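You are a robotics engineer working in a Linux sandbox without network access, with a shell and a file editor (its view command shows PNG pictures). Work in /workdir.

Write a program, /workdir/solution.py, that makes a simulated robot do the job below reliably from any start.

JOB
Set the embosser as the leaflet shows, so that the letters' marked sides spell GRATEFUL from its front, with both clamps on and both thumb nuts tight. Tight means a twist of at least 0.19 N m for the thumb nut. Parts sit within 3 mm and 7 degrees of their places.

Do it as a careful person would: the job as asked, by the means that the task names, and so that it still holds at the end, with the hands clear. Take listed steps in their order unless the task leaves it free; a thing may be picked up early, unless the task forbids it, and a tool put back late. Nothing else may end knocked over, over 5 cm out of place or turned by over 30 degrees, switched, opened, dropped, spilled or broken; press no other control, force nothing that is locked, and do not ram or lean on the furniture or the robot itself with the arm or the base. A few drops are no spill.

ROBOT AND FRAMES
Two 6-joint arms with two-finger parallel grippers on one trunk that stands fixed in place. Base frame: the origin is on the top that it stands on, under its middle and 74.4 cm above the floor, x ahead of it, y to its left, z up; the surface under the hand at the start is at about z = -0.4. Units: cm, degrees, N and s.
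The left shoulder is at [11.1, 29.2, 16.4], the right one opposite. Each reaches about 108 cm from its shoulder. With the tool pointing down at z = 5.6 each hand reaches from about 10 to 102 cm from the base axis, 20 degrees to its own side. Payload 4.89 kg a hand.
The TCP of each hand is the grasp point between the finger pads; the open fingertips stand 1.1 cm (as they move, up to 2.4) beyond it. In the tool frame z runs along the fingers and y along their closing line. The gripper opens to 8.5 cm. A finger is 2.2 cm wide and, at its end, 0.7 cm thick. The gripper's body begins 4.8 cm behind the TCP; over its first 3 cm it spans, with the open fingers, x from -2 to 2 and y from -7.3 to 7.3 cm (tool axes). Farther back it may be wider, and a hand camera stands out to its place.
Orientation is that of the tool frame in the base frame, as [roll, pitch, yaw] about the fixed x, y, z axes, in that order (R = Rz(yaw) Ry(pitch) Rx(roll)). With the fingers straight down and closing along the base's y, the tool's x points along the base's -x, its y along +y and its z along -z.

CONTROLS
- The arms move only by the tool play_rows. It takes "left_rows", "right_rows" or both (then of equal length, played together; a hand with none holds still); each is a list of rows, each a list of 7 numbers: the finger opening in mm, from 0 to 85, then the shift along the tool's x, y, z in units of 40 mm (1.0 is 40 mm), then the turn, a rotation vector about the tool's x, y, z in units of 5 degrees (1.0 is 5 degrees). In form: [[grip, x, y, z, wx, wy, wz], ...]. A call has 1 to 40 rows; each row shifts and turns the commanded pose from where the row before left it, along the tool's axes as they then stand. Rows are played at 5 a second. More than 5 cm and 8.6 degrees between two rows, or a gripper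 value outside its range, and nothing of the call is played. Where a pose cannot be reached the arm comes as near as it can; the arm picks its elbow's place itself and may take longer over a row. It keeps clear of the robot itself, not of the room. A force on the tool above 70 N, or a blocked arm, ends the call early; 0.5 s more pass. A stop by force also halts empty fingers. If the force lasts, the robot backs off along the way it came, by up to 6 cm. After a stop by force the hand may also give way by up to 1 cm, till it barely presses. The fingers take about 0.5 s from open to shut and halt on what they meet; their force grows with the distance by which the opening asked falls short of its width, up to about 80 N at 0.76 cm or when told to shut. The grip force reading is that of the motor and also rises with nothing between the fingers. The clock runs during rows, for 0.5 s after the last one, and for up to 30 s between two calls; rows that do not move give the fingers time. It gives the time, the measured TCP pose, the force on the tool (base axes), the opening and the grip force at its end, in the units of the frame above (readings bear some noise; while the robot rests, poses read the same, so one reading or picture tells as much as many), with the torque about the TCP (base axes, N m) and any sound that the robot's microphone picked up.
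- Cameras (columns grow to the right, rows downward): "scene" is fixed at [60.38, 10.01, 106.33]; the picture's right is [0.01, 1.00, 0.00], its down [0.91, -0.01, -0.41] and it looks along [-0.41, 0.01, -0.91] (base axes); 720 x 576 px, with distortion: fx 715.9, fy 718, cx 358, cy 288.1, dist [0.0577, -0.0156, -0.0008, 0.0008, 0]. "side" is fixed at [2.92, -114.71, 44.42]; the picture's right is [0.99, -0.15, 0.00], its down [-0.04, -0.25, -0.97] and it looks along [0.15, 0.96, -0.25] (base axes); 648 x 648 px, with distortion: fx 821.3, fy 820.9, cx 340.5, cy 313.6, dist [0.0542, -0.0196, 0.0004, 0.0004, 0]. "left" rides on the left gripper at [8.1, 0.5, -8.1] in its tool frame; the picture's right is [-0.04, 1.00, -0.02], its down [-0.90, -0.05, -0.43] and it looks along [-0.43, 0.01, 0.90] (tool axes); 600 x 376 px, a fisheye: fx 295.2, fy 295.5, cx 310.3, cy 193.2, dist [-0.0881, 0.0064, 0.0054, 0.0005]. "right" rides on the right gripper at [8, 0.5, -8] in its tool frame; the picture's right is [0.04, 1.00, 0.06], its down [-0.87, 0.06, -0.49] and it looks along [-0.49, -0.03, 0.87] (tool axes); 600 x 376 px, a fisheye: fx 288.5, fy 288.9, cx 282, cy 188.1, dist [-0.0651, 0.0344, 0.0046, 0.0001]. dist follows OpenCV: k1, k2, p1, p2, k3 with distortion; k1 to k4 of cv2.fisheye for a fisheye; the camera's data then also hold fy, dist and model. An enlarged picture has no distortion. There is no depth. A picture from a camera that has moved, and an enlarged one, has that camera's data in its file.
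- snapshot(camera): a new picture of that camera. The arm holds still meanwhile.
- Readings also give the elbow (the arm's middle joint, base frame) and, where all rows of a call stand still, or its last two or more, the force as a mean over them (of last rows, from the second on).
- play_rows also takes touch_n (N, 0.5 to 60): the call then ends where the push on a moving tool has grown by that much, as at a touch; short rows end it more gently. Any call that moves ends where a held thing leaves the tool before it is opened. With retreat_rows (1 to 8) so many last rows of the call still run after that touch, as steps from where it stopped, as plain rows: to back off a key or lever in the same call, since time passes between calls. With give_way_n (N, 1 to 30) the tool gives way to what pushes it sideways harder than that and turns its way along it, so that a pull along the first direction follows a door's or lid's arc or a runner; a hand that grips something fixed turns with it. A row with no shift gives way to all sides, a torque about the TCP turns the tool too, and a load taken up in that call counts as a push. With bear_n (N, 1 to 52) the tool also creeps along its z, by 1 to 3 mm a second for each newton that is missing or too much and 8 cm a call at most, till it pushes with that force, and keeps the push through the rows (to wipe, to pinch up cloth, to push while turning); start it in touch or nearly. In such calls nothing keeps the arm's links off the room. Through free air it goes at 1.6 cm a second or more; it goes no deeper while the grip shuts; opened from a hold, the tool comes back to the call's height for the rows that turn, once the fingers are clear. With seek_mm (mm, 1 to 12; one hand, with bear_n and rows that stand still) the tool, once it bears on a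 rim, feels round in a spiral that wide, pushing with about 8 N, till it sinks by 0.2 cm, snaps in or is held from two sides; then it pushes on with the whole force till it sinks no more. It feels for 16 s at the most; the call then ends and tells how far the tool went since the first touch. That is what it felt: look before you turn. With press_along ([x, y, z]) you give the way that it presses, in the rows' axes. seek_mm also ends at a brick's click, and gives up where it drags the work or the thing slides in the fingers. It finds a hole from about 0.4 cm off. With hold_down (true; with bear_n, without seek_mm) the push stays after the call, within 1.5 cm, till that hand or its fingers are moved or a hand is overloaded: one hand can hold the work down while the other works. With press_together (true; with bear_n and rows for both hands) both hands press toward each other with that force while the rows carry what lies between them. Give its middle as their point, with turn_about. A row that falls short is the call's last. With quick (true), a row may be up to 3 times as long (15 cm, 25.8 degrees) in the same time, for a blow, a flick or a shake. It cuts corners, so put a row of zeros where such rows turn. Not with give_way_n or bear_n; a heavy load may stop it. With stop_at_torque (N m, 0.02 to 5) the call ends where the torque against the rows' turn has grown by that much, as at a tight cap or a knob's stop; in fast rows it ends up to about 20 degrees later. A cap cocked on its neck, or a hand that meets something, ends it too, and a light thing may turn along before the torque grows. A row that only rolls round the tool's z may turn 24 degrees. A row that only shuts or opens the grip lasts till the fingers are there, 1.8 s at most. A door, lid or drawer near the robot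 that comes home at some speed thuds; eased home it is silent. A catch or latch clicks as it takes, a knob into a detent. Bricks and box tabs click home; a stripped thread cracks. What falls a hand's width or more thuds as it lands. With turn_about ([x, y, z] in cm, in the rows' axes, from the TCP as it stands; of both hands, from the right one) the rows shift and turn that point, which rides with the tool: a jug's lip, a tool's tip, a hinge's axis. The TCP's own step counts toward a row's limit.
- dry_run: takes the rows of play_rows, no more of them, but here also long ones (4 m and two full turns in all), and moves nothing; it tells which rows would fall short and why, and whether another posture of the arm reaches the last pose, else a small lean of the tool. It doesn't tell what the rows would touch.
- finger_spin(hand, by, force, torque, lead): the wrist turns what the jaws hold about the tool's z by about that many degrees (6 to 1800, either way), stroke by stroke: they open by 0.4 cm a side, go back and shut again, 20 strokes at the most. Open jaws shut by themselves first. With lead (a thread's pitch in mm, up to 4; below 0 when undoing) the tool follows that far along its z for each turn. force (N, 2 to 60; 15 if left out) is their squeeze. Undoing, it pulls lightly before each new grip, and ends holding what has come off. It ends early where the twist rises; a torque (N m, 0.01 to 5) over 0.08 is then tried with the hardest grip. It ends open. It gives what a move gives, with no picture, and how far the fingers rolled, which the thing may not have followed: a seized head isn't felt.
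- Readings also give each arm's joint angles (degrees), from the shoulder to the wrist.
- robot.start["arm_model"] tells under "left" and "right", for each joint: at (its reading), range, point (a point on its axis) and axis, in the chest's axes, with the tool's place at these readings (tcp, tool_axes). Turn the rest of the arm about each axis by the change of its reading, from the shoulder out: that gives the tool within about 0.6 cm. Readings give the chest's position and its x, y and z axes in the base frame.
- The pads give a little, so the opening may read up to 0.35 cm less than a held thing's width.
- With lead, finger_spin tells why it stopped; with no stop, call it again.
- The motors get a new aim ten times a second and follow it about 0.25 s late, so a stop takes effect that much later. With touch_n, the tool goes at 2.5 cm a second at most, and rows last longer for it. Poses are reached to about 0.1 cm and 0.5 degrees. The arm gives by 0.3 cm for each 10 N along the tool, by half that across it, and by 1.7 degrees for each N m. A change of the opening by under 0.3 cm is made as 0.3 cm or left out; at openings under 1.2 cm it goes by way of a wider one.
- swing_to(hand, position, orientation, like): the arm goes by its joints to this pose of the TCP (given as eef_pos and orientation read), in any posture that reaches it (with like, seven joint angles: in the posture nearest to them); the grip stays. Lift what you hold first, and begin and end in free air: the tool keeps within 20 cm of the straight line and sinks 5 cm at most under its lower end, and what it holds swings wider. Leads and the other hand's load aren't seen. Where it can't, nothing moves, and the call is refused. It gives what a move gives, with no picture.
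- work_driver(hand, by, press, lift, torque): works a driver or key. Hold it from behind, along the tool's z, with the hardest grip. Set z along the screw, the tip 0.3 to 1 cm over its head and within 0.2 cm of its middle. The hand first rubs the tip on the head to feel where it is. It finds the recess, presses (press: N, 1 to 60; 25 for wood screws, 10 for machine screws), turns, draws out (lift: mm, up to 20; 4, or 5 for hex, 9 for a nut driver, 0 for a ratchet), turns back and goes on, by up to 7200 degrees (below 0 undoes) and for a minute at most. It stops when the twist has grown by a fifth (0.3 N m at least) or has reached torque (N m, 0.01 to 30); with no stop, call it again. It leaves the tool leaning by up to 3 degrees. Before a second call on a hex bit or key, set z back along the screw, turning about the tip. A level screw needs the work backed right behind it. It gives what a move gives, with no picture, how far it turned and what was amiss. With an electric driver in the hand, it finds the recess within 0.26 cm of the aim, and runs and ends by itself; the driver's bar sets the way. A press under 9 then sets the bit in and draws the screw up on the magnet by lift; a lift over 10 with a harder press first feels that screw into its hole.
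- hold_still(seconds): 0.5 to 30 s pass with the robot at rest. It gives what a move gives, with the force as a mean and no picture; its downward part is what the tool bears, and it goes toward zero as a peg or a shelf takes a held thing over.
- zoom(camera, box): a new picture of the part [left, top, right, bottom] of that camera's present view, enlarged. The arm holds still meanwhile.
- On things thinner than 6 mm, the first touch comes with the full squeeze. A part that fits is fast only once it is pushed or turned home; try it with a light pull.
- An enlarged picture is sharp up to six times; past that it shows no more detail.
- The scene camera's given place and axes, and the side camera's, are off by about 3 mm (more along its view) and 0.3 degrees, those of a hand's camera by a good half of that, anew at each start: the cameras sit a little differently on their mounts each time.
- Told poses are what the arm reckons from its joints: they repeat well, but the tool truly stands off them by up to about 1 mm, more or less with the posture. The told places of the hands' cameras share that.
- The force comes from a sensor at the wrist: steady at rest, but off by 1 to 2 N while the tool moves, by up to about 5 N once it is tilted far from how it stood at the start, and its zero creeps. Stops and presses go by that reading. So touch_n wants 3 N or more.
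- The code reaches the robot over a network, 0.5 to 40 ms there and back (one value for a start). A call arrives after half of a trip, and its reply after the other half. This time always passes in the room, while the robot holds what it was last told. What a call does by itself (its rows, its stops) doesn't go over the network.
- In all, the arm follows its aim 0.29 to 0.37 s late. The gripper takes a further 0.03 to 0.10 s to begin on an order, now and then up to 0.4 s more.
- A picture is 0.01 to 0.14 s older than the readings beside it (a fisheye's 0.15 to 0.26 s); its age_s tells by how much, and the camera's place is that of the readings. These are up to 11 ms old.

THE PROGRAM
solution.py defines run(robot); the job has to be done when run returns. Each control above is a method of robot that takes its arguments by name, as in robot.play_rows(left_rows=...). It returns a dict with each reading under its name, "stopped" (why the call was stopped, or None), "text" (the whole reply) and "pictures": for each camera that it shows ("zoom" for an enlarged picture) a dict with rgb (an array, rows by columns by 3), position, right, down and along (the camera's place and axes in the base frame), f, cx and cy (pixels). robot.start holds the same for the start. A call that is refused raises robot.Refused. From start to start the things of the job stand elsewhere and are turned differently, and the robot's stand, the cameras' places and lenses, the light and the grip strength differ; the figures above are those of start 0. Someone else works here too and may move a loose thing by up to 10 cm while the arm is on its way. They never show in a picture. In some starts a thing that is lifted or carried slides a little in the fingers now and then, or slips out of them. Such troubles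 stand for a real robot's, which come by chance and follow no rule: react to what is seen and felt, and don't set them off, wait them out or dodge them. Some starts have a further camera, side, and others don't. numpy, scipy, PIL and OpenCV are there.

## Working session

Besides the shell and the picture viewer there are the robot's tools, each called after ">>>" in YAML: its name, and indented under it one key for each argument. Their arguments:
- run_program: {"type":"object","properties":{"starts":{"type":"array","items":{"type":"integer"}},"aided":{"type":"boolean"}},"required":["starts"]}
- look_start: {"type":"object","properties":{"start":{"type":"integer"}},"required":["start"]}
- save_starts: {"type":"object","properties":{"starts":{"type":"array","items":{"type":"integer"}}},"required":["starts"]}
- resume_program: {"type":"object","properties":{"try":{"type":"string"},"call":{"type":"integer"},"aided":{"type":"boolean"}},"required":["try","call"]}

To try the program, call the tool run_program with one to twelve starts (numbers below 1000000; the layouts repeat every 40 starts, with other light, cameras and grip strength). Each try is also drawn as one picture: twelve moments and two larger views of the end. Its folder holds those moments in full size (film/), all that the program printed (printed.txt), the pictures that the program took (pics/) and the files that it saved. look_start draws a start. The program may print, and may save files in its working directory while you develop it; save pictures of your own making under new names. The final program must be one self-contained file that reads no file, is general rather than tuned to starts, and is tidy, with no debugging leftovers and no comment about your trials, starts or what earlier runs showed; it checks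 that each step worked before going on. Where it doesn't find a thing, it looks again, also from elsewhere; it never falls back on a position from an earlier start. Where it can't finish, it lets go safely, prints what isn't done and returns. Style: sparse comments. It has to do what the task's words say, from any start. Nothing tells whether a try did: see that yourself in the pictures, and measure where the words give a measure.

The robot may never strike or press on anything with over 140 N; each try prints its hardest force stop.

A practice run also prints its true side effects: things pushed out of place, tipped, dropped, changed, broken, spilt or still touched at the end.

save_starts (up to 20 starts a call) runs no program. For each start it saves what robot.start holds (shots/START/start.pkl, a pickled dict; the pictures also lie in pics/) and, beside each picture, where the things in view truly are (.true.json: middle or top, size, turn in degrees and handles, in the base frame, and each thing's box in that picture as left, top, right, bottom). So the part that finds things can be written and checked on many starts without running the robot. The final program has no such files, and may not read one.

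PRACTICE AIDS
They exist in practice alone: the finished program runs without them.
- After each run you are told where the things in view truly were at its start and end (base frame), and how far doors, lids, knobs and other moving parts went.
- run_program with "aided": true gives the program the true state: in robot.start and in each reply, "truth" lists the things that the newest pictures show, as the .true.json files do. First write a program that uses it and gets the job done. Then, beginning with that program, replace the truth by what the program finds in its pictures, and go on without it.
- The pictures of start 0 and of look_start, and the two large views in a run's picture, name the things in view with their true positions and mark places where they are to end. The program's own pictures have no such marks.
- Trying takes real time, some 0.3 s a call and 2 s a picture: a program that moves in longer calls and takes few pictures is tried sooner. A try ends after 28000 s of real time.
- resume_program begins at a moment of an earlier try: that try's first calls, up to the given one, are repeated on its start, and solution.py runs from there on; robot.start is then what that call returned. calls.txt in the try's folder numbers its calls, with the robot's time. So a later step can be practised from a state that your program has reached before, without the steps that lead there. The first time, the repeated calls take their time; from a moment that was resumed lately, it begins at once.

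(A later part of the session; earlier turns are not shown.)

```bash
cd /workdir; ls; wc -l src/*.py; for s in 38 3 5 30 37; do echo == $s; grep -E 'FINAL|FWD|SPIN|FAST' runs/030_start$s/printed.txt | cut -c1-600; done; cat /tmp/tq.py
```

```text
__pycache__
build.sh
dev
pics
runs
shots
solution.py
src
src_v1
src_v2a
start0
view
  103 src/10_geom.py
   70 src/20_view.py
  221 src/30_shape.py
  147 src/40_models.py
  179 src/45_finder.py
   46 src/48_hand.py
  288 src/50_arm.py
   64 src/60_grasp.py
   57 src/65_ground.py
  313 src/70_bench.py
  151 src/75_plan.py
  268 src/80_job.py
 1907 total
== 38
FINAL  y-101resync [-0.02, 0.01, 0.01] [0.0, 0.2, -0.4]
FWD -101:2~4 -100:-5~2 -100:1~4 -101:12~8 -101:22~4 -101:17~8 -101:11~7 -101:15~8 -101:12~4 -101:7~7 -101:1~2 -101:-1~2 -101:-3~5 -101:8~6 -101:22~6 -101:12~8 resync [0.03, 0.03, -0.02] [-0.0, -0.1, -0.37]
SPIN 0.25  y-102 ['fingers rolled: 18.0', 'strokes: 2', 'stopped: the twist at the wrist rose to the torque asked for']
SPIN 0.4  y-107 ['stops so far: 1, the hardest at 71 N', 'stopped: the force on the tool passed its limit at 71 N (the readings are from after the stop); the commanded pose is now the measured one', 'fingers rolled: 110.0', 'strokes: 3']resync [-0.04, -0.03, -0.01] [-0.2, 0.4, 0.03]
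FAST False  y-107 Falseresync [0.01, 0.02, 0.04] [-0.1, -0.3, 0.5]
== 3
FINAL  y-143resync [0.01, -0.01, 0.1] [-0.0, -0.1, -0.8]
FWD -124:2~1 -127:2~0 -130:2~0 -133:2~4 -136:7~3 -138:9~3 -140:16~4 -141:23~3 -142:12~3 -142:14~4 -142:11~2 -142:6~2 -142:1~4 -142:-2~4 -142:-4~2 -142:-2~4 
SPIN 0.25  y-143 ['fingers rolled: 61.0', 'strokes: 4', 'stopped: the twist at the wrist rose to the torque asked for']
SPIN 0.4  y-144 ['fingers rolled: 120.0', 'strokes: 2']resync [-0.03, 0.12, -0.01] [0.0, -0.4, -0.1]
FAST False  y-144 Falseresync [0.02, -0.03, -0.03] [-0.0, 0.2, 0.6]
== 5
FINAL  y-37resync [-0.03, -0.0, 0.01] [-0.2, 0.0, -1.8]
FWD -1:1~1 -4:-1~1 -7:-1~1 -10:1~0 -13:-0~1 -16:-2~8 -19:9~6 -21:2~13 -24:-6~15 -26:1~11 -28:9~15 -31:25~10 -31:11~12 -33:7~27 -35:12~4 -37:28~9 
SPIN 0.25  y-42 ['fingers rolled: 0.0', 'strokes: 2', 'stopped: the twist at the wrist rose to the torque asked for']
SPIN 0.4  y-46 ['fingers rolled: 0.0', 'strokes: 2', 'stopped: the twist at the wrist rose to the torque asked for']
FAST True  y-37 Falseresync [0.03, 0.0, 0.01] [-0.0, 0.0, -1.4]
== 30
FINAL  y-64resync [0.01, -0.03, 0.02] [-0.0, -0.1, -1.6]
FWD -19:1~0 -22:1~0 -25:-1~0 -28:0~0 -31:2~0 -34:-0~0 -37:-1~1 -40:-2~5 -43:7~9 -46:27~3 -48:14~17 -51:14~11 -53:38~7 -55:35~14 -57:39~12 -59:36~11 resync [-0.03, 0.01, -0.02] [0.2, -0.0, -0.33]
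SPIN 0.25  y-54 ['fingers rolled: 0.0', 'strokes: 2', 'stopped: the twist at the wrist rose to the torque asked for']
SPIN 0.4  y-59 ['fingers rolled: 8.0', 'strokes: 2', 'stopped: the twist at the wrist rose to the torque asked for']
FAST True  y-67 Falseresync [0.0, -0.0, 0.04] [0.1, -0.0, -1.1]
== 37
_slots = list_slots
def list_slots(): return [s for s in _slots() if s.name.startswith('left')]
_stroke = Job.stroke
LAST = {}
def stroke(arm, arc, width, force, twist):
    LAST.update(arm=arm, arc=arc, width=width)
    return _stroke(arm, arc, width, force, twist)
Job.stroke = staticmethod(stroke)
_release = Job.release
def release(self, arm):
    if not self.bench.slots[-1].tight: return _release(self, arm)
    arc, width, R = LAST['arc'], LAST['width'], arm.robot
    def tq(n=5):
        v = [R.hold_still(seconds=0.5)[arm.side + '_ft_torque'][2] for _ in range(n)]
        return np.mean(v), np.std(v)
    mid = arc[len(arc) // 2]
    def regrip(pose, sq):
        arm.grip(width + 0.6); arm.settle(); arm.move(pose)
        if sq: arm.grip(width - sq)
    def steps(label, d, n):
        print('\n' + label, end=' ')
        for i in range(n):
            arm.play([arm.aim @ turn(z=d)], 0); m, s = tq(4)
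            print(f'{nut_yaw(arm)[2:]}:{100 * (m - zero):.0f}~{100 * s:.0f}', end=' ')
    print('\nFINAL', nut_yaw(arm), end='')
    regrip(mid, 0); zero = tq()[0]
    for _ in range(2):
        regrip(arc[-1], 1.0); arm.play(list(arc[::-1][1:6]), 0)
    print(' undone', nut_yaw(arm), end='')
    while not _stroke(arm, arc, width, 18, 0.12): pass
    y = nut_yaw(arm)
    regrip(mid, 1.0); arm.play([mid @ turn(z=-24)], 0)
    steps('FWD', 3, 16)
    regrip(mid, 0)
    for t in (0.25, 0.4):
        r = R.finger_spin(hand=arm.side, by=120, force=20, torque=t, lead=1); arm.read(r); arm.aim = arm.pose
        print('\nSPIN', t, nut_yaw(arm), [l[:230] for l in r['text'].split('\n') if not l.startswith(('left_', 'right_', 'chest', 'time')) and 'allow' not in l], end='')
        regrip(mid, 0)
    for _ in range(3):
        regrip(arc[0], 0); arm.squeeze(width, 30)
        r = R.play_rows(**{arm.side + '_rows': [[10 * arm.opening, 0, 0, 0, 0, 0, 4.7]] * 3}, stop_at_torque=0.5); arm.read(r); arm.aim = nearest_on(list(arc), arm.pose)
        print('\nFAST' * (_ == 0), bool(r['stopped']), nut_yaw(arm), 'crack' in r['text'], end='')
    print()
    _release(self, arm)
    self.bench.slots[-1].tight = False
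    raise Lost('test over')
Job.release = release
```

```bash
cd /workdir; cat src/10_geom.py src/20_view.py src/30_shape.py src/40_models.py
```

```text
"""Sets the embosser: clamp, G R A T E F U L, clamp, two thumb nuts. Units are cm and degrees."""
import functools
import itertools
from collections import Counter
from dataclasses import dataclass, replace

import cv2
import numpy as np
from scipy import ndimage
from scipy.optimize import least_squares
from scipy.spatial.transform import Rotation

UP = np.array([0.0, 0.0, 1.0])
YELLOW = np.array([0.5, 0.5, -1.0])


class Trouble(Exception):
    """A step did not work out, but may be tried again."""


class Lost(Exception):
    """The job cannot go on."""


# ---------------------------------------------------------------- geometry

def unit(v):
    return v / (np.linalg.norm(v, axis=-1, keepdims=True) + 1e-12)


def wrap(angle):
    return (angle + 180.0) % 360.0 - 180.0


def heading(v):
    return np.degrees(np.arctan2(v[1], v[0]))


def toward(angle):
    return np.array([np.cos(np.radians(angle)), np.sin(np.radians(angle)), 0.0])


def frame(axes, origin):
    pose = np.eye(4)
    pose[:3, :3], pose[:3, 3] = axes, origin
    return pose


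def shift(x=0.0, y=0.0, z=0.0):
    return frame(np.eye(3), [x, y, z])


def turn(x=0.0, y=0.0, z=0.0):
    return frame(cv2.Rodrigues(np.radians([float(x), float(y), float(z)]))[0], 0.0)


def nudges(xs=(0,), ys=(0,), zs=(0,)):
    return [shift(*step) for step in itertools.product(xs, ys, zs)]


def invert(pose):
    return frame(pose[:3, :3].T, -pose[:3, :3].T @ pose[:3, 3])


def apply(pose, points):
    return np.asarray(points, float) @ pose[:3, :3].T + pose[:3, 3]


def turn_of(pose):
    return Rotation.from_matrix(pose[:3, :3]).as_rotvec(degrees=True)


def lean_of(tool):
    return np.degrees(np.arccos(np.clip(-tool[2, 2], -1, 1)))


def level_gap(a, b):
    return float(np.hypot(a[0] - b[0], a[1] - b[1]))


def pose_error(a, b):
    """The shift and turn from one pose to another; five degrees count as a centimetre."""
    change = invert(a) @ b
    return np.r_[change[:3, 3], turn_of(change) / 5]


def pose_gap(a, b):
    return np.linalg.norm(pose_error(a, b))


def nearest_on(poses, pose):
    """The pose on the line through the poses that is nearest to the given one."""
    options = [poses[0]]
    for a, b in zip(poses, poses[1:]):
        leg = pose_error(a, b)
        part = leg * np.clip(pose_error(a, pose) @ leg / (leg @ leg + 1e-12), 0, 1)
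        options.append(a @ shift(*part[:3]) @ turn(*5 * part[3:]))
    return min(options, key=lambda option: pose_gap(option, pose))


def pointing_down(position, yaw, lean=0.0):
    """Tool pose with the camera toward yaw; a positive lean tips the wrist away from that side."""
    return shift(*position) @ turn(z=yaw) @ turn(x=180) @ turn(y=lean)


# ---------------------------------------------------------------- pictures

class View:
    """A picture with its camera; `fix` corrects the told camera pose."""

    def __init__(self, picture, fix=np.eye(4)):
        self.data = picture
        self.rgb = np.ascontiguousarray(picture["rgb"], np.uint8)
        axes = np.stack([picture[k] for k in ("right", "down", "along")], 1)
        self.pose = frame(Rotation.from_matrix(axes).as_matrix(), picture["position"]) @ fix
        self.focal = picture["f"]
        self.size = np.array(self.rgb.shape[1::-1])
        self.smoothed = {}

    @property
    def eye(self):
        return self.pose[:3, 3]

    def project(self, points, pose=None):
        local = apply(invert(self.pose if pose is None else pose), points)
        x, y, z = local[..., 0], local[..., 1], local[..., 2]
        k = self.data.get("dist")
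        if self.data.get("model") == "fisheye":
            r = np.hypot(x, y) + 1e-9
            t = np.arctan2(r, z)
            gain = t * np.polyval([k[3], k[2], k[1], k[0], 1.0], np.minimum(t * t, 1.5)) / r
            a, b = x * gain, y * gain
        else:
            a, b = x / np.maximum(z, 0.01), y / np.maximum(z, 0.01)
            if k is not None:
                r2 = np.minimum(a * a + b * b, 1.0)
                gain = np.polyval([k[4], k[1], k[0], 1.0], r2)
                a, b = (a * gain + 2 * k[2] * a * b + k[3] * (r2 + 2 * a * a),
                        b * gain + 2 * k[3] * a * b + k[2] * (r2 + 2 * b * b))
        return np.stack([self.focal * a + self.data["cx"],
                         self.data.get("fy", self.focal) * b + self.data["cy"]], -1)

    def inside(self, pixels, margin=0.0):
        return np.all((pixels >= margin) & (pixels <= self.size - 1 - margin), -1)

    def pixels_per_cm(self, point):
        return self.focal / max(apply(invert(self.pose), point)[2], 1.0)

    def tone(self, blur):
        """Smoothed log intensities, in which edges count alike on dark and on bright things."""
        blur = round(2 * blur) / 2
        if blur not in self.smoothed:
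            soft = cv2.GaussianBlur(self.rgb.astype(np.float32), (0, 0), blur)
            self.smoothed[blur] = np.log(soft + 25.0)
        return self.smoothed[blur]

    def colours(self, points):
        """The colours seen at a grid of points, and which of the points are in the picture."""
        pixels = self.project(points)
        return sample(self.rgb, pixels).astype(np.float32), self.inside(pixels)


def sample(image, pixels):
    pixels = np.clip(pixels, -1e4, 1e4).astype(np.float32)
    return cv2.remap(image, pixels[..., 0], pixels[..., 1], cv2.INTER_LINEAR,
                     borderMode=cv2.BORDER_REPLICATE)


def level_grid(centre, half_x, half_y, step):
    """Points of a level plane; the first index runs along x, the second along y."""
    nx, ny = int(round(half_x / step)), int(round(half_y / step))
    x, y = np.meshgrid(np.arange(-nx, nx + 1) * step, np.arange(-ny, ny + 1) * step, indexing="ij")
    return np.stack([x, y, np.zeros_like(x)], -1) + np.asarray(centre, float)


# ---------------------------------------------------------------- shapes and edge fitting

def corners(box):
    return np.array(list(itertools.product(*np.transpose(box))))


def outline(points):
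    return [(points[i - 1], points[i]) for i in range(len(points))]


def line_points(a, b, spacing):
    count = max(int(round(np.linalg.norm(b - a) / spacing)), 1)
    return a + np.outer((np.arange(count) + 0.75) / (count + 0.5), b - a), np.tile(unit(b - a), (count, 1))


class Shape:
    """Boxes (low, high), upright cylinders (x, y, radius, z0, z1), and rings, lines and relief on their faces."""

    def __init__(self, scale, boxes=(), cylinders=(), rings=(), lines=(), fillers=(), relief=()):
        boxes, fillers, lines, relief = (scale * np.reshape(pairs, (-1, 2, 3))
                                         for pairs in (boxes, fillers, lines, relief))
        self.relief = relief
        self.boxes = np.concatenate([boxes, fillers])
        self.cylinders = scale * np.reshape(cylinders, (-1, 5))
        self.rings = list(scale * np.reshape(rings, (-1, 4)))
        self.rings += [(x, y, r, z) for x, y, r, *ends in self.cylinders for z in ends]
        self.lines = list(lines)
        for box in boxes:
            self.lines += [corners(box)[[i, i | bit]] for i in range(8) for bit in (1, 2, 4) if not i & bit]
        self.sampled = {}
        self.points = np.concatenate([self.creases(0.25)[0], relief[:, 0]])
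        self.low, self.high = self.points.min(0), self.points.max(0)
        self.middle = (self.low + self.high) / 2
        self.radius = np.linalg.norm(self.points - self.middle, axis=1).max()

    def creases(self, spacing):
        """Points on the fixed edges, with the edges' directions."""
        if spacing not in self.sampled:
            pieces = [line_points(a, b, spacing) for a, b in self.lines]
            for x, y, r, z in self.rings:
                angles = np.linspace(0, 360, max(int(2 * np.pi * r / spacing), 12), endpoint=False)
                spokes = np.array([toward(angle) for angle in angles])
                pieces.append(([x, y, z] + r * spokes, np.cross(UP, spokes)))
            self.sampled[spacing] = np.concatenate(pieces, 1)
        return self.sampled[spacing]

    def edges(self, eye, spacing):
        """The creases, the cylinders' outlines, and the relief's edges except where their flank shows."""
        pieces = [self.creases(spacing)]
        starts, ends = self.relief[:, 0], self.relief[:, 1]
        facing = (np.cross(unit(ends - starts), UP) * unit(eye - starts)).sum(1)
        pieces += [line_points(a, b, spacing) for a, b in self.relief[facing < 0.12]]
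        for x, y, r, z0, z1 in self.cylinders:
            spread = np.degrees(np.arccos(r / max(level_gap(eye, (x, y)), r)))
            for sign in (-1, 1):
                side = np.array([x, y, 0]) + r * toward(heading(eye - [x, y, 0]) + sign * spread)
                pieces.append(line_points(side + z0 * UP, side + z1 * UP, spacing))
        return np.concatenate(pieces, 1)

    def hides(self, points, eye, inset=0.01):
        """Which of the points lie behind the shape, seen from the eye."""
        ray = eye - points + 1e-9
        hidden = np.zeros(points.shape[:-1], bool)
        for low, high in self.boxes:
            a, b = (low + inset - points) / ray, (high - inset - points) / ray
            hidden |= np.maximum(np.minimum(a, b).max(-1), 0) < np.minimum(np.maximum(a, b).min(-1), 1)
        for x, y, r, z0, z1 in self.cylinders:
            away = points[..., :2] - [x, y]
            square = (ray[..., :2] ** 2).sum(-1)
            nearest = -(away * ray[..., :2]).sum(-1) / square
            chord = nearest ** 2 - ((away ** 2).sum(-1) - (r - inset) ** 2) / square
            half = np.sqrt(np.maximum(chord, 0))
            a, b = (z0 + inset - points[..., 2]) / ray[..., 2], (z1 - inset - points[..., 2]) / ray[..., 2]
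            enter = np.maximum(np.maximum(np.minimum(a, b), nearest - half), 0)
            hidden |= enter < np.minimum(np.maximum(a, b), nearest + half)
        return hidden


def screened(places, eye, screens):
    """Which of the places are hidden by one of the screens, given as (shape, pose)."""
    hidden = np.zeros(places.shape[:-1], bool)
    for shape, pose in screens:
        hidden |= shape.hides(apply(invert(pose), places), apply(invert(pose), eye))
    return hidden


def visible_edges(view, shape, pose, spacing, screens=()):
    """Edge points that show in the view: their places on the shape, their pixels and their normals."""
    eye = apply(invert(pose), view.eye)
    edges = shape.edges(eye, spacing)
    points, tangents = edges[:, view.inside(view.project(apply(pose, edges[0])), 4)]
    places = apply(pose, points)
    pixels = view.project(places)
    run = view.project(apply(pose, points + 0.01 * tangents)) - pixels
    keep = np.linalg.norm(run, axis=1) * np.linalg.norm(places - view.eye, axis=1) > 0.0025 * view.focal
    keep &= ~screened(places, view.eye, [(shape, pose), *screens])
    return points[keep], pixels[keep], unit(run[keep]) @ [[0, 1], [-1, 0]]


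def edge_offsets(view, pixels, normals, reach):
    """How far along each normal the picture's edge lies, in pixels, and how clear it is."""
    if not len(pixels):
        return np.zeros(0), np.zeros(0)
    step = max(0.5, reach / 16)
    steps = np.arange(-np.ceil(reach / step) - 2, np.ceil(reach / step) + 3) * step
    line = pixels[:, None] + steps[:, None] * normals[:, None]
    sideways = (normals @ [[0, -1], [1, 0]])[:, None]
    tone = view.tone(max(1.0, step))
    profile = np.mean([sample(tone, line + k * sideways) for k in (-4, -2, 0, 2, 4)], 0)
    slope = np.linalg.norm(profile[:, 2:] - profile[:, :-2], axis=2) / (2 * step) * max(1.0, step)
    before, here, after = slope[:, :-2], slope[:, 1:-1], slope[:, 2:]
    clear = here ** 2 / (here ** 2 + 0.03 ** 2) * ((here >= before) & (here > after))
    best = np.argmax(clear * here ** 0.25 * np.exp(-(steps[2:-2] / reach) ** 2), 1)
    at = np.arange(len(best)), best
    between = 0.5 * (before[at] - after[at]) / np.minimum(before[at] - 2 * here[at] + after[at], -1e-9)
    return steps[2:-2][best] + step * np.clip(between, -1, 1), clear[at]


def fit_edges(views, shape, start, pivot, spread, reaches, screens=()):
    """Moves a shape's edges onto those in the pictures.

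    The shape shifts and turns in the pivot's frame, by about as much as spread gives for each of the six
    ways; reaches tells how far edges are sought in each round. Returns the pose and the share of edge
    points that found their edge.
    """
    free = np.flatnonzero(spread)
    basis = np.diag(np.asarray(spread, float))[free]
    local = invert(pivot) @ start

    def pose_at(values):
        change = values @ basis
        return pivot @ shift(*change[:3]) @ turn(*change[3:]) @ local

    def misses(found, values):
        pose = pose_at(values)
        return np.concatenate([((view.project(apply(pose, points)) - seen) * normals).sum(1)
                               for view, points, normals, seen, _ in found])

    values, share = np.zeros(len(free)), 0.0
    for reach in reaches:
        pose, found = pose_at(values), []
        for view in views:
            points, pixels, normals = visible_edges(view, shape, pose, 0.08, screens)
            if len(points) > 20:
                span = max(reach * view.pixels_per_cm(apply(pose, points.mean(0))), 2.0)
                offsets, clear = edge_offsets(view, pixels, normals, span)
                found.append((view, points, normals / span, pixels + offsets[:, None] * normals, clear))
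        if not found:
            return pose, 0.0
        clear = np.concatenate([entry[-1] for entry in found])
        miss = misses(found, values)
        slopes = np.stack([(misses(found, values + nudge) - miss) / 1e-3 for nudge in 1e-3 * np.eye(len(free))], 1)
        change = np.zeros(len(free))
        for width in (0.8, 0.5, 0.35, 0.25, 0.25):
            weights = clear / (1 + ((miss + slopes @ change) / width) ** 2) ** 2 / width ** 2
            change = -np.linalg.solve((slopes.T * weights) @ slopes + 4 * np.eye(len(free)),
                                      (slopes.T * weights) @ miss + 4 * values)
        values = values + change
        share = float(np.mean(clear * np.exp(-((miss + slopes @ change) / 0.6) ** 4)))
    return pose_at(values), share


def best_fit(views, shape, start, pivot, changes, spread, screens=()):
    """The best of the fits that begin at these changes of the pose, given in the pivot's frame."""
    fits = [fit_edges(views, shape, pivot @ change @ invert(pivot) @ start, pivot @ shift(*change[:3, 3]),
                      spread, (0.2, 0.14, 0.1, 0.07, 0.05), screens) for change in changes]
    return fit_edges(views, shape, max(fits, key=lambda fit: fit[1])[0], pivot, spread, (0.05,), screens)


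def edge_field(view, centre, half, step):
    """The picture's edges on a level square, as vectors of twice their angle."""
    pixels = view.project(level_grid(centre, half, half, step / 2))
    tone = sample(view.tone(max(1.0, 0.3 * step * view.pixels_per_cm(centre))), pixels)
    slopes = [slope - cv2.GaussianBlur(slope, (0, 0), 4) for slope in np.gradient(tone, axis=(0, 1))]
    doubled = ((slopes[0] + 1j * slopes[1]) ** 2).sum(2) * view.inside(pixels, 2)
    doubled /= cv2.dilate(np.abs(doubled), np.ones((9, 9))) / 3 + np.abs(doubled) + 0.02 ** 2
    return cv2.GaussianBlur(np.dstack([doubled.real, doubled.imag]).astype(np.float32), (0, 0), 1.3)[::2, ::2]


def search(views, shape, poses, half, step, rises=(0.0,), count=1):
    """Slides the poses over a level square; gives the (score, pose) at which the edges match best."""
    centre = np.mean([apply(pose, shape.middle) for pose in poses], 0)
    span = int(half / step)
    arm = int(1.3 * shape.radius / step) + 1
    slack = int(np.abs(rises).max() / step) + 1
    fields = [edge_field(view, centre, (span + arm + slack) * step, step) for view in views]
    leans = [np.clip((centre - view.eye)[:2] / (view.eye - centre)[2], -1, 1) for view in views]
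    best = np.full((2 * span + 1, 2 * span + 1), -1.0, np.float32)
    chosen = np.zeros(best.shape, int)
    for index, pose in enumerate(poses):
        scores = np.zeros((len(rises), *best.shape), np.float32)
        for view, edges, lean in zip(views, fields, leans):
            eye = apply(invert(pose), view.eye)
            points, tangents = shape.edges(eye, max(1.5 * step, shape.radius / 40))
            shown = ~shape.hides(points, eye)
            rays = apply(pose, [points[shown], points[shown] + 0.01 * tangents[shown]]) - view.eye
            cast = (view.eye - centre + rays * (centre - view.eye)[2] / rays[..., 2:])[..., :2]
            run = (cast[1] - cast[0]) @ [1, 1j]
            doubled = -run ** 2 / (np.abs(run) + 1e-9) / np.abs(run).sum()
            stencil = np.zeros((2 * arm + 1, 2 * arm + 1, 2), np.float32)
            cells = np.clip(np.rint(cast[0] / step).astype(int) + arm, 0, 2 * arm)
            np.add.at(stencil, tuple(cells.T), np.stack([doubled.real, doubled.imag], 1))
            match = cv2.matchTemplate(edges, stencil, cv2.TM_CCORR) / len(views)
            for score, rise in zip(scores, rises):
                i, j = np.rint(slack + lean * rise / step).astype(int)
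                score += match[i:i + len(best), j:j + len(best)]
        for level, score in enumerate(scores):
            chosen[score > best] = index * len(rises) + level
            best = np.maximum(best, score)
    found = []
    for i, j in peaks(best, 1.2 / step, count):
        index, level = divmod(chosen[i, j], len(rises))
        found.append((float(best[i, j]), shift((i - span) * step, (j - span) * step, rises[level]) @ poses[index]))
    return found


def peaks(scores, gap, count):
    cells = np.argwhere(scores == ndimage.maximum_filter(scores, 2 * int(gap) + 1))
    return cells[np.argsort(-scores[tuple(cells.T)])[:count]]


# ---------------------------------------------------------------- the embosser and its parts
# Sizes are nominal; one scale, measured on the rail, applies to all of them.
# Rail: x runs to the right as seen from the front, z = 0 is the channel's floor.
# Letter: the marked side and the top of the glyph face -y. Clamp: the hole is at the origin, the block at +x.

WORD = "GRATEFUL"
WIDTHS = {"G": 1.85, "R": 1.65, "A": 1.95, "T": 1.55, "E": 1.45, "F": 1.35, "U": 1.75, "L": 1.25,
          "P": 1.55, "K": 1.65}
GLYPHS = {  # outlines in tenths of a millimetre, with the metal on their left; a slash starts a hole
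    "G": "-70,-29 -50,-52 -23,-67 23,-73 41,-70 73,-60 74,-31 26,-46 -10,-43 -26,-34 -38,-20 -44,0 -39,19 "
         "-25,34 -10,43 20,47 44,43 45,23 15,23 15,-3 77,-3 77,60 45,70 12,73 -22,67 -51,52 -70,30 -77,0",
    "R": "-67,-73 -4,-71 20,-59 29,-48 33,-28 25,-7 12,4 25,17 67,73 28,73 -6,27 -16,17 -35,14 -35,73 -67,73 "
         "/ -35,-47 -35,-13 -13,-15 -3,-21 0,-32 -6,-43 -14,-46",
    "A": "-82,73 -11,-73 11,-73 82,73 49,73 28,32 -28,32 -49,73 / 16,6 0,-25 -16,6",
    "T": "-62,-73 62,-73 62,-46 15,-46 15,73 -15,73 -15,-46 -62,-46",
    "E": "-55,-73 54,-73 54,-46 -21,-46 -21,-14 51,-14 51,13 -21,13 -21,46 55,46 55,73 -55,73",
    "F": "52,-73 52,-46 -16,-46 -16,-17 52,-17 52,10 -16,10 -16,73 -52,73 -52,-73",
    "U": "-73,-73 -40,-73 -39,27 -25,41 0,47 25,41 39,27 40,-73 73,-73 73,15 68,39 53,58 29,69 0,73 -29,69 "
         "-53,58 -68,39 -73,15",
    "L": "-48,-73 -18,-73 -18,46 48,46 48,73 -48,73",
    "P": "25,-70 45,-60 56,-47 60,-31 56,-12 45,1 24,11 -24,14 -24,73 -60,73 -60,-73 0,-73 / -24,-46 -24,-13 "
         "8,-14 21,-23 22,-36 12,-45",
    "K": "-64,-67 -37,-67 -37,-17 14,-67 50,-67 -12,-3 64,67 24,67 -37,12 -37,67 -64,67",
}
HALF_DEPTH = 0.9
LETTER_HEIGHT = 2.45
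FACE_HEIGHT = 2.6
TONGUE_HEIGHT = 1.0
BLOCK_START, BLOCK_END, BLOCK_HEIGHT = 2.5, 4.0, 2.2
NUT_RADIUS, NUT_HEIGHT = 1.29, 1.25
STUD_X, STUD_HEIGHT = 10.505, 2.145
RAIL_HEIGHT, WALL_HEIGHT = 1.58, 0.786
RAIL_HALF = np.array([12.5, 3.48])
STRIPE_LENGTH, STRIPE_Y = 13.04, -2.794
TRAY_FLOOR, TRAY_RIM = 0.43, 1.05


def rectangle(half_x, half_y, z, y=0.0):
    return [(-half_x, y - half_y, z), (half_x, y - half_y, z), (half_x, y + half_y, z), (-half_x, y + half_y, z)]


def glyph_loops(letter):
    return [np.array([pair.split(",") for pair in loop.split()], float) / 100 for loop in GLYPHS[letter].split("/")]


@functools.cache
def rail_shape(scale):
    boxes = [((*-RAIL_HALF, -RAIL_HEIGHT), (*RAIL_HALF, -0.08))]
    lines = outline(rectangle(STRIPE_LENGTH / 2, 0.247, 0.02, STRIPE_Y))
    cylinders, rings, walls = [], [], []
    tab = 0.446 - RAIL_HEIGHT
    for side in (-1, 1):
        section = [(1.722, 0), (1.722, WALL_HEIGHT), (1.055, WALL_HEIGHT), (0.936, 0.645), (0.936, 0)]
        ends = [[(x, side * y, z) for y, z in section] for x in (-12.11, 12.11)]
        lines += [*zip(*ends), *outline(ends[0]), *outline(ends[1])]
        walls += [np.sort([ends[0][0], ends[1][i]], 0) for i in (2, 3)]
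        boxes.append(np.sort([(side * 12.5, -1.165, -RAIL_HEIGHT), (side * 14.7, 1.165, tab)], 0))
        cylinders += [(side * STUD_X, 0, 0.298, 0, STUD_HEIGHT - 0.135), (side * 13.68, 0, 0.456, tab, tab + 0.31)]
        rings.append((side * STUD_X, 0, 0.195, STUD_HEIGHT))
    return Shape(scale, boxes, cylinders, rings, lines, walls)


def part_shape(kind, scale):
    if kind == "clamp":
        half = HALF_DEPTH - 0.02
        return Shape(scale, [((-1.18, -half, 0), (BLOCK_START, half, TONGUE_HEIGHT)),
                             ((BLOCK_START, -half, 0), (BLOCK_END - 0.02, half, BLOCK_HEIGHT))],
                     rings=[(0, 0, 0.355, z) for z in (0, TONGUE_HEIGHT)])
    if kind == "nut":
        return Shape(scale, cylinders=[(0, 0, NUT_RADIUS, 0.09, NUT_HEIGHT - 0.09)],
                     rings=[(0, 0, r, z) for r in (0.328, NUT_RADIUS - 0.09) for z in (0, NUT_HEIGHT)])
    half = WIDTHS[kind] / 2
    relief = [line for loop in glyph_loops(kind) for line in outline([(x, y, FACE_HEIGHT) for x, y in loop])]
    return Shape(scale, [((-half, -HALF_DEPTH, 0), (half, HALF_DEPTH, LETTER_HEIGHT - 0.04))],
                 lines=outline(rectangle(half - 0.072, HALF_DEPTH - 0.072, LETTER_HEIGHT)), relief=relief)


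def rests(kind):
    """The ways a part can lie, each with the number of quarter rolls that stand it up."""
    if kind == "nut":
        return [(turn(), 0), (turn(x=180), 0), (turn(x=90), 1)]
    sides = [(turn(), 0), (turn(x=90), 1), (turn(x=-90), 1), (turn(y=90), 1)]
    if kind == "clamp":
        return sides + [(turn(y=-18) @ turn(x=180), 2)]
    return sides + [(turn(y=-90), 1), (turn(x=180), 2)]


def resting(shape, rest, place, yaw):
    pose = turn(z=yaw) @ rest @ shift(*-shape.middle)
    return shift(*place) @ shift(z=-apply(pose, shape.points)[:, 2].min()) @ pose


def flipped_nut(pose, scale):
    return pose @ shift(z=NUT_HEIGHT * scale) @ turn(x=180)


def stripe_places(view, centre, half_x, half_y):
    """Where red bars as long as the rail's stripe lie, as (middle, direction), the reddest first."""
    grid = level_grid(centre, half_x, half_y, 0.15)
    colours, shown = view.colours(grid)
    tone = np.log(cv2.GaussianBlur(colours, (0, 0), 1) + 25)
    ridge = cv2.morphologyEx(tone[..., 0] - tone[..., 1], cv2.MORPH_TOPHAT, np.ones((11, 11))) * shown
    bars = []
    for level in (0.2, 0.12):
        labels = ndimage.label(ridge > level, np.ones((3, 3)))[0]
        for label, window in enumerate(ndimage.find_objects(labels), 1):
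            inside = labels[window] == label
            points = grid[window][inside]
            if len(points) > 100 and all(level_gap(points.mean(0), bar[1]) > 2 for bar in bars):
                spreads, axes = np.linalg.eigh(np.cov(points[:, :2].T))
                width, length = np.sqrt(12 * np.abs(spreads))
                if width < 1.4 and 0.75 < length / STRIPE_LENGTH < 1.2:
                    bars.append((np.percentile(ridge[window][inside], 80), points.mean(0), heading(axes[:, 1])))
    return [bar[1:] for bar in sorted(bars, key=lambda bar: -bar[0])]


def match_rail(view, middle, direction):
    """The rail round a red bar, as (score, pose, scale)."""
    matches = []
    for scale in np.arange(0.88, 1.15, 0.02):
        poses = [shift(*middle) @ turn(z=direction + flip + skew) @ shift(y=-scale * STRIPE_Y)
                 for flip in (0, 180) for skew in (-1, 0, 1)]
        matches.append((*search([view], rail_shape(scale), poses, 1.2, 0.15)[0], scale))
    return max(matches, key=lambda match: match[0])


def measure_rail(views, pose, scale):
    """The rail's pose and scale, from close views of its left and right end and a rough guess."""
    shape, sights = rail_shape(scale), []
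    for end, view in zip((-1, 1), views):
        guesses = [shift(z=z) @ pose @ turn(z=yaw) for z in np.arange(-2.0, 2.1, 0.4) for yaw in (-1, 0, 1)]
        _, rough = search([view], shape, guesses, 2.5, 0.1)[0]
        stud = shift(x=end * STUD_X * scale)
        seen, share = best_fit([view], shape, rough, rough @ stud, nudges(ys=(-0.1, 0, 0.1), zs=(-0.2, 0.2)),
                               [0.3, 0.3, 0.5, 0, 0, 1])
        note('view share', share, seen[:3, 3], heading(seen[:3, 0]))  #DEV
        if share < 0.45:
            raise Trouble("the hand's camera did not make out the embosser")
        sights.append((seen @ stud)[:3, 3] - view.eye)
    # A larger rail farther off looks the same in one view; the way between the two views settles its size.
    baseline = (views[1].eye - views[0].eye) @ pose[:3, 0]
    growth = baseline / (2 * STUD_X * scale - (sights[1] - sights[0]) @ pose[:3, 0])
    left, right = (view.eye + growth * sight for view, sight in zip(views, sights))
    note('rail ends', left, right)  #DEV
    return shift(*(left + right) / 2) @ turn(z=heading(right - left)), growth * scale
```

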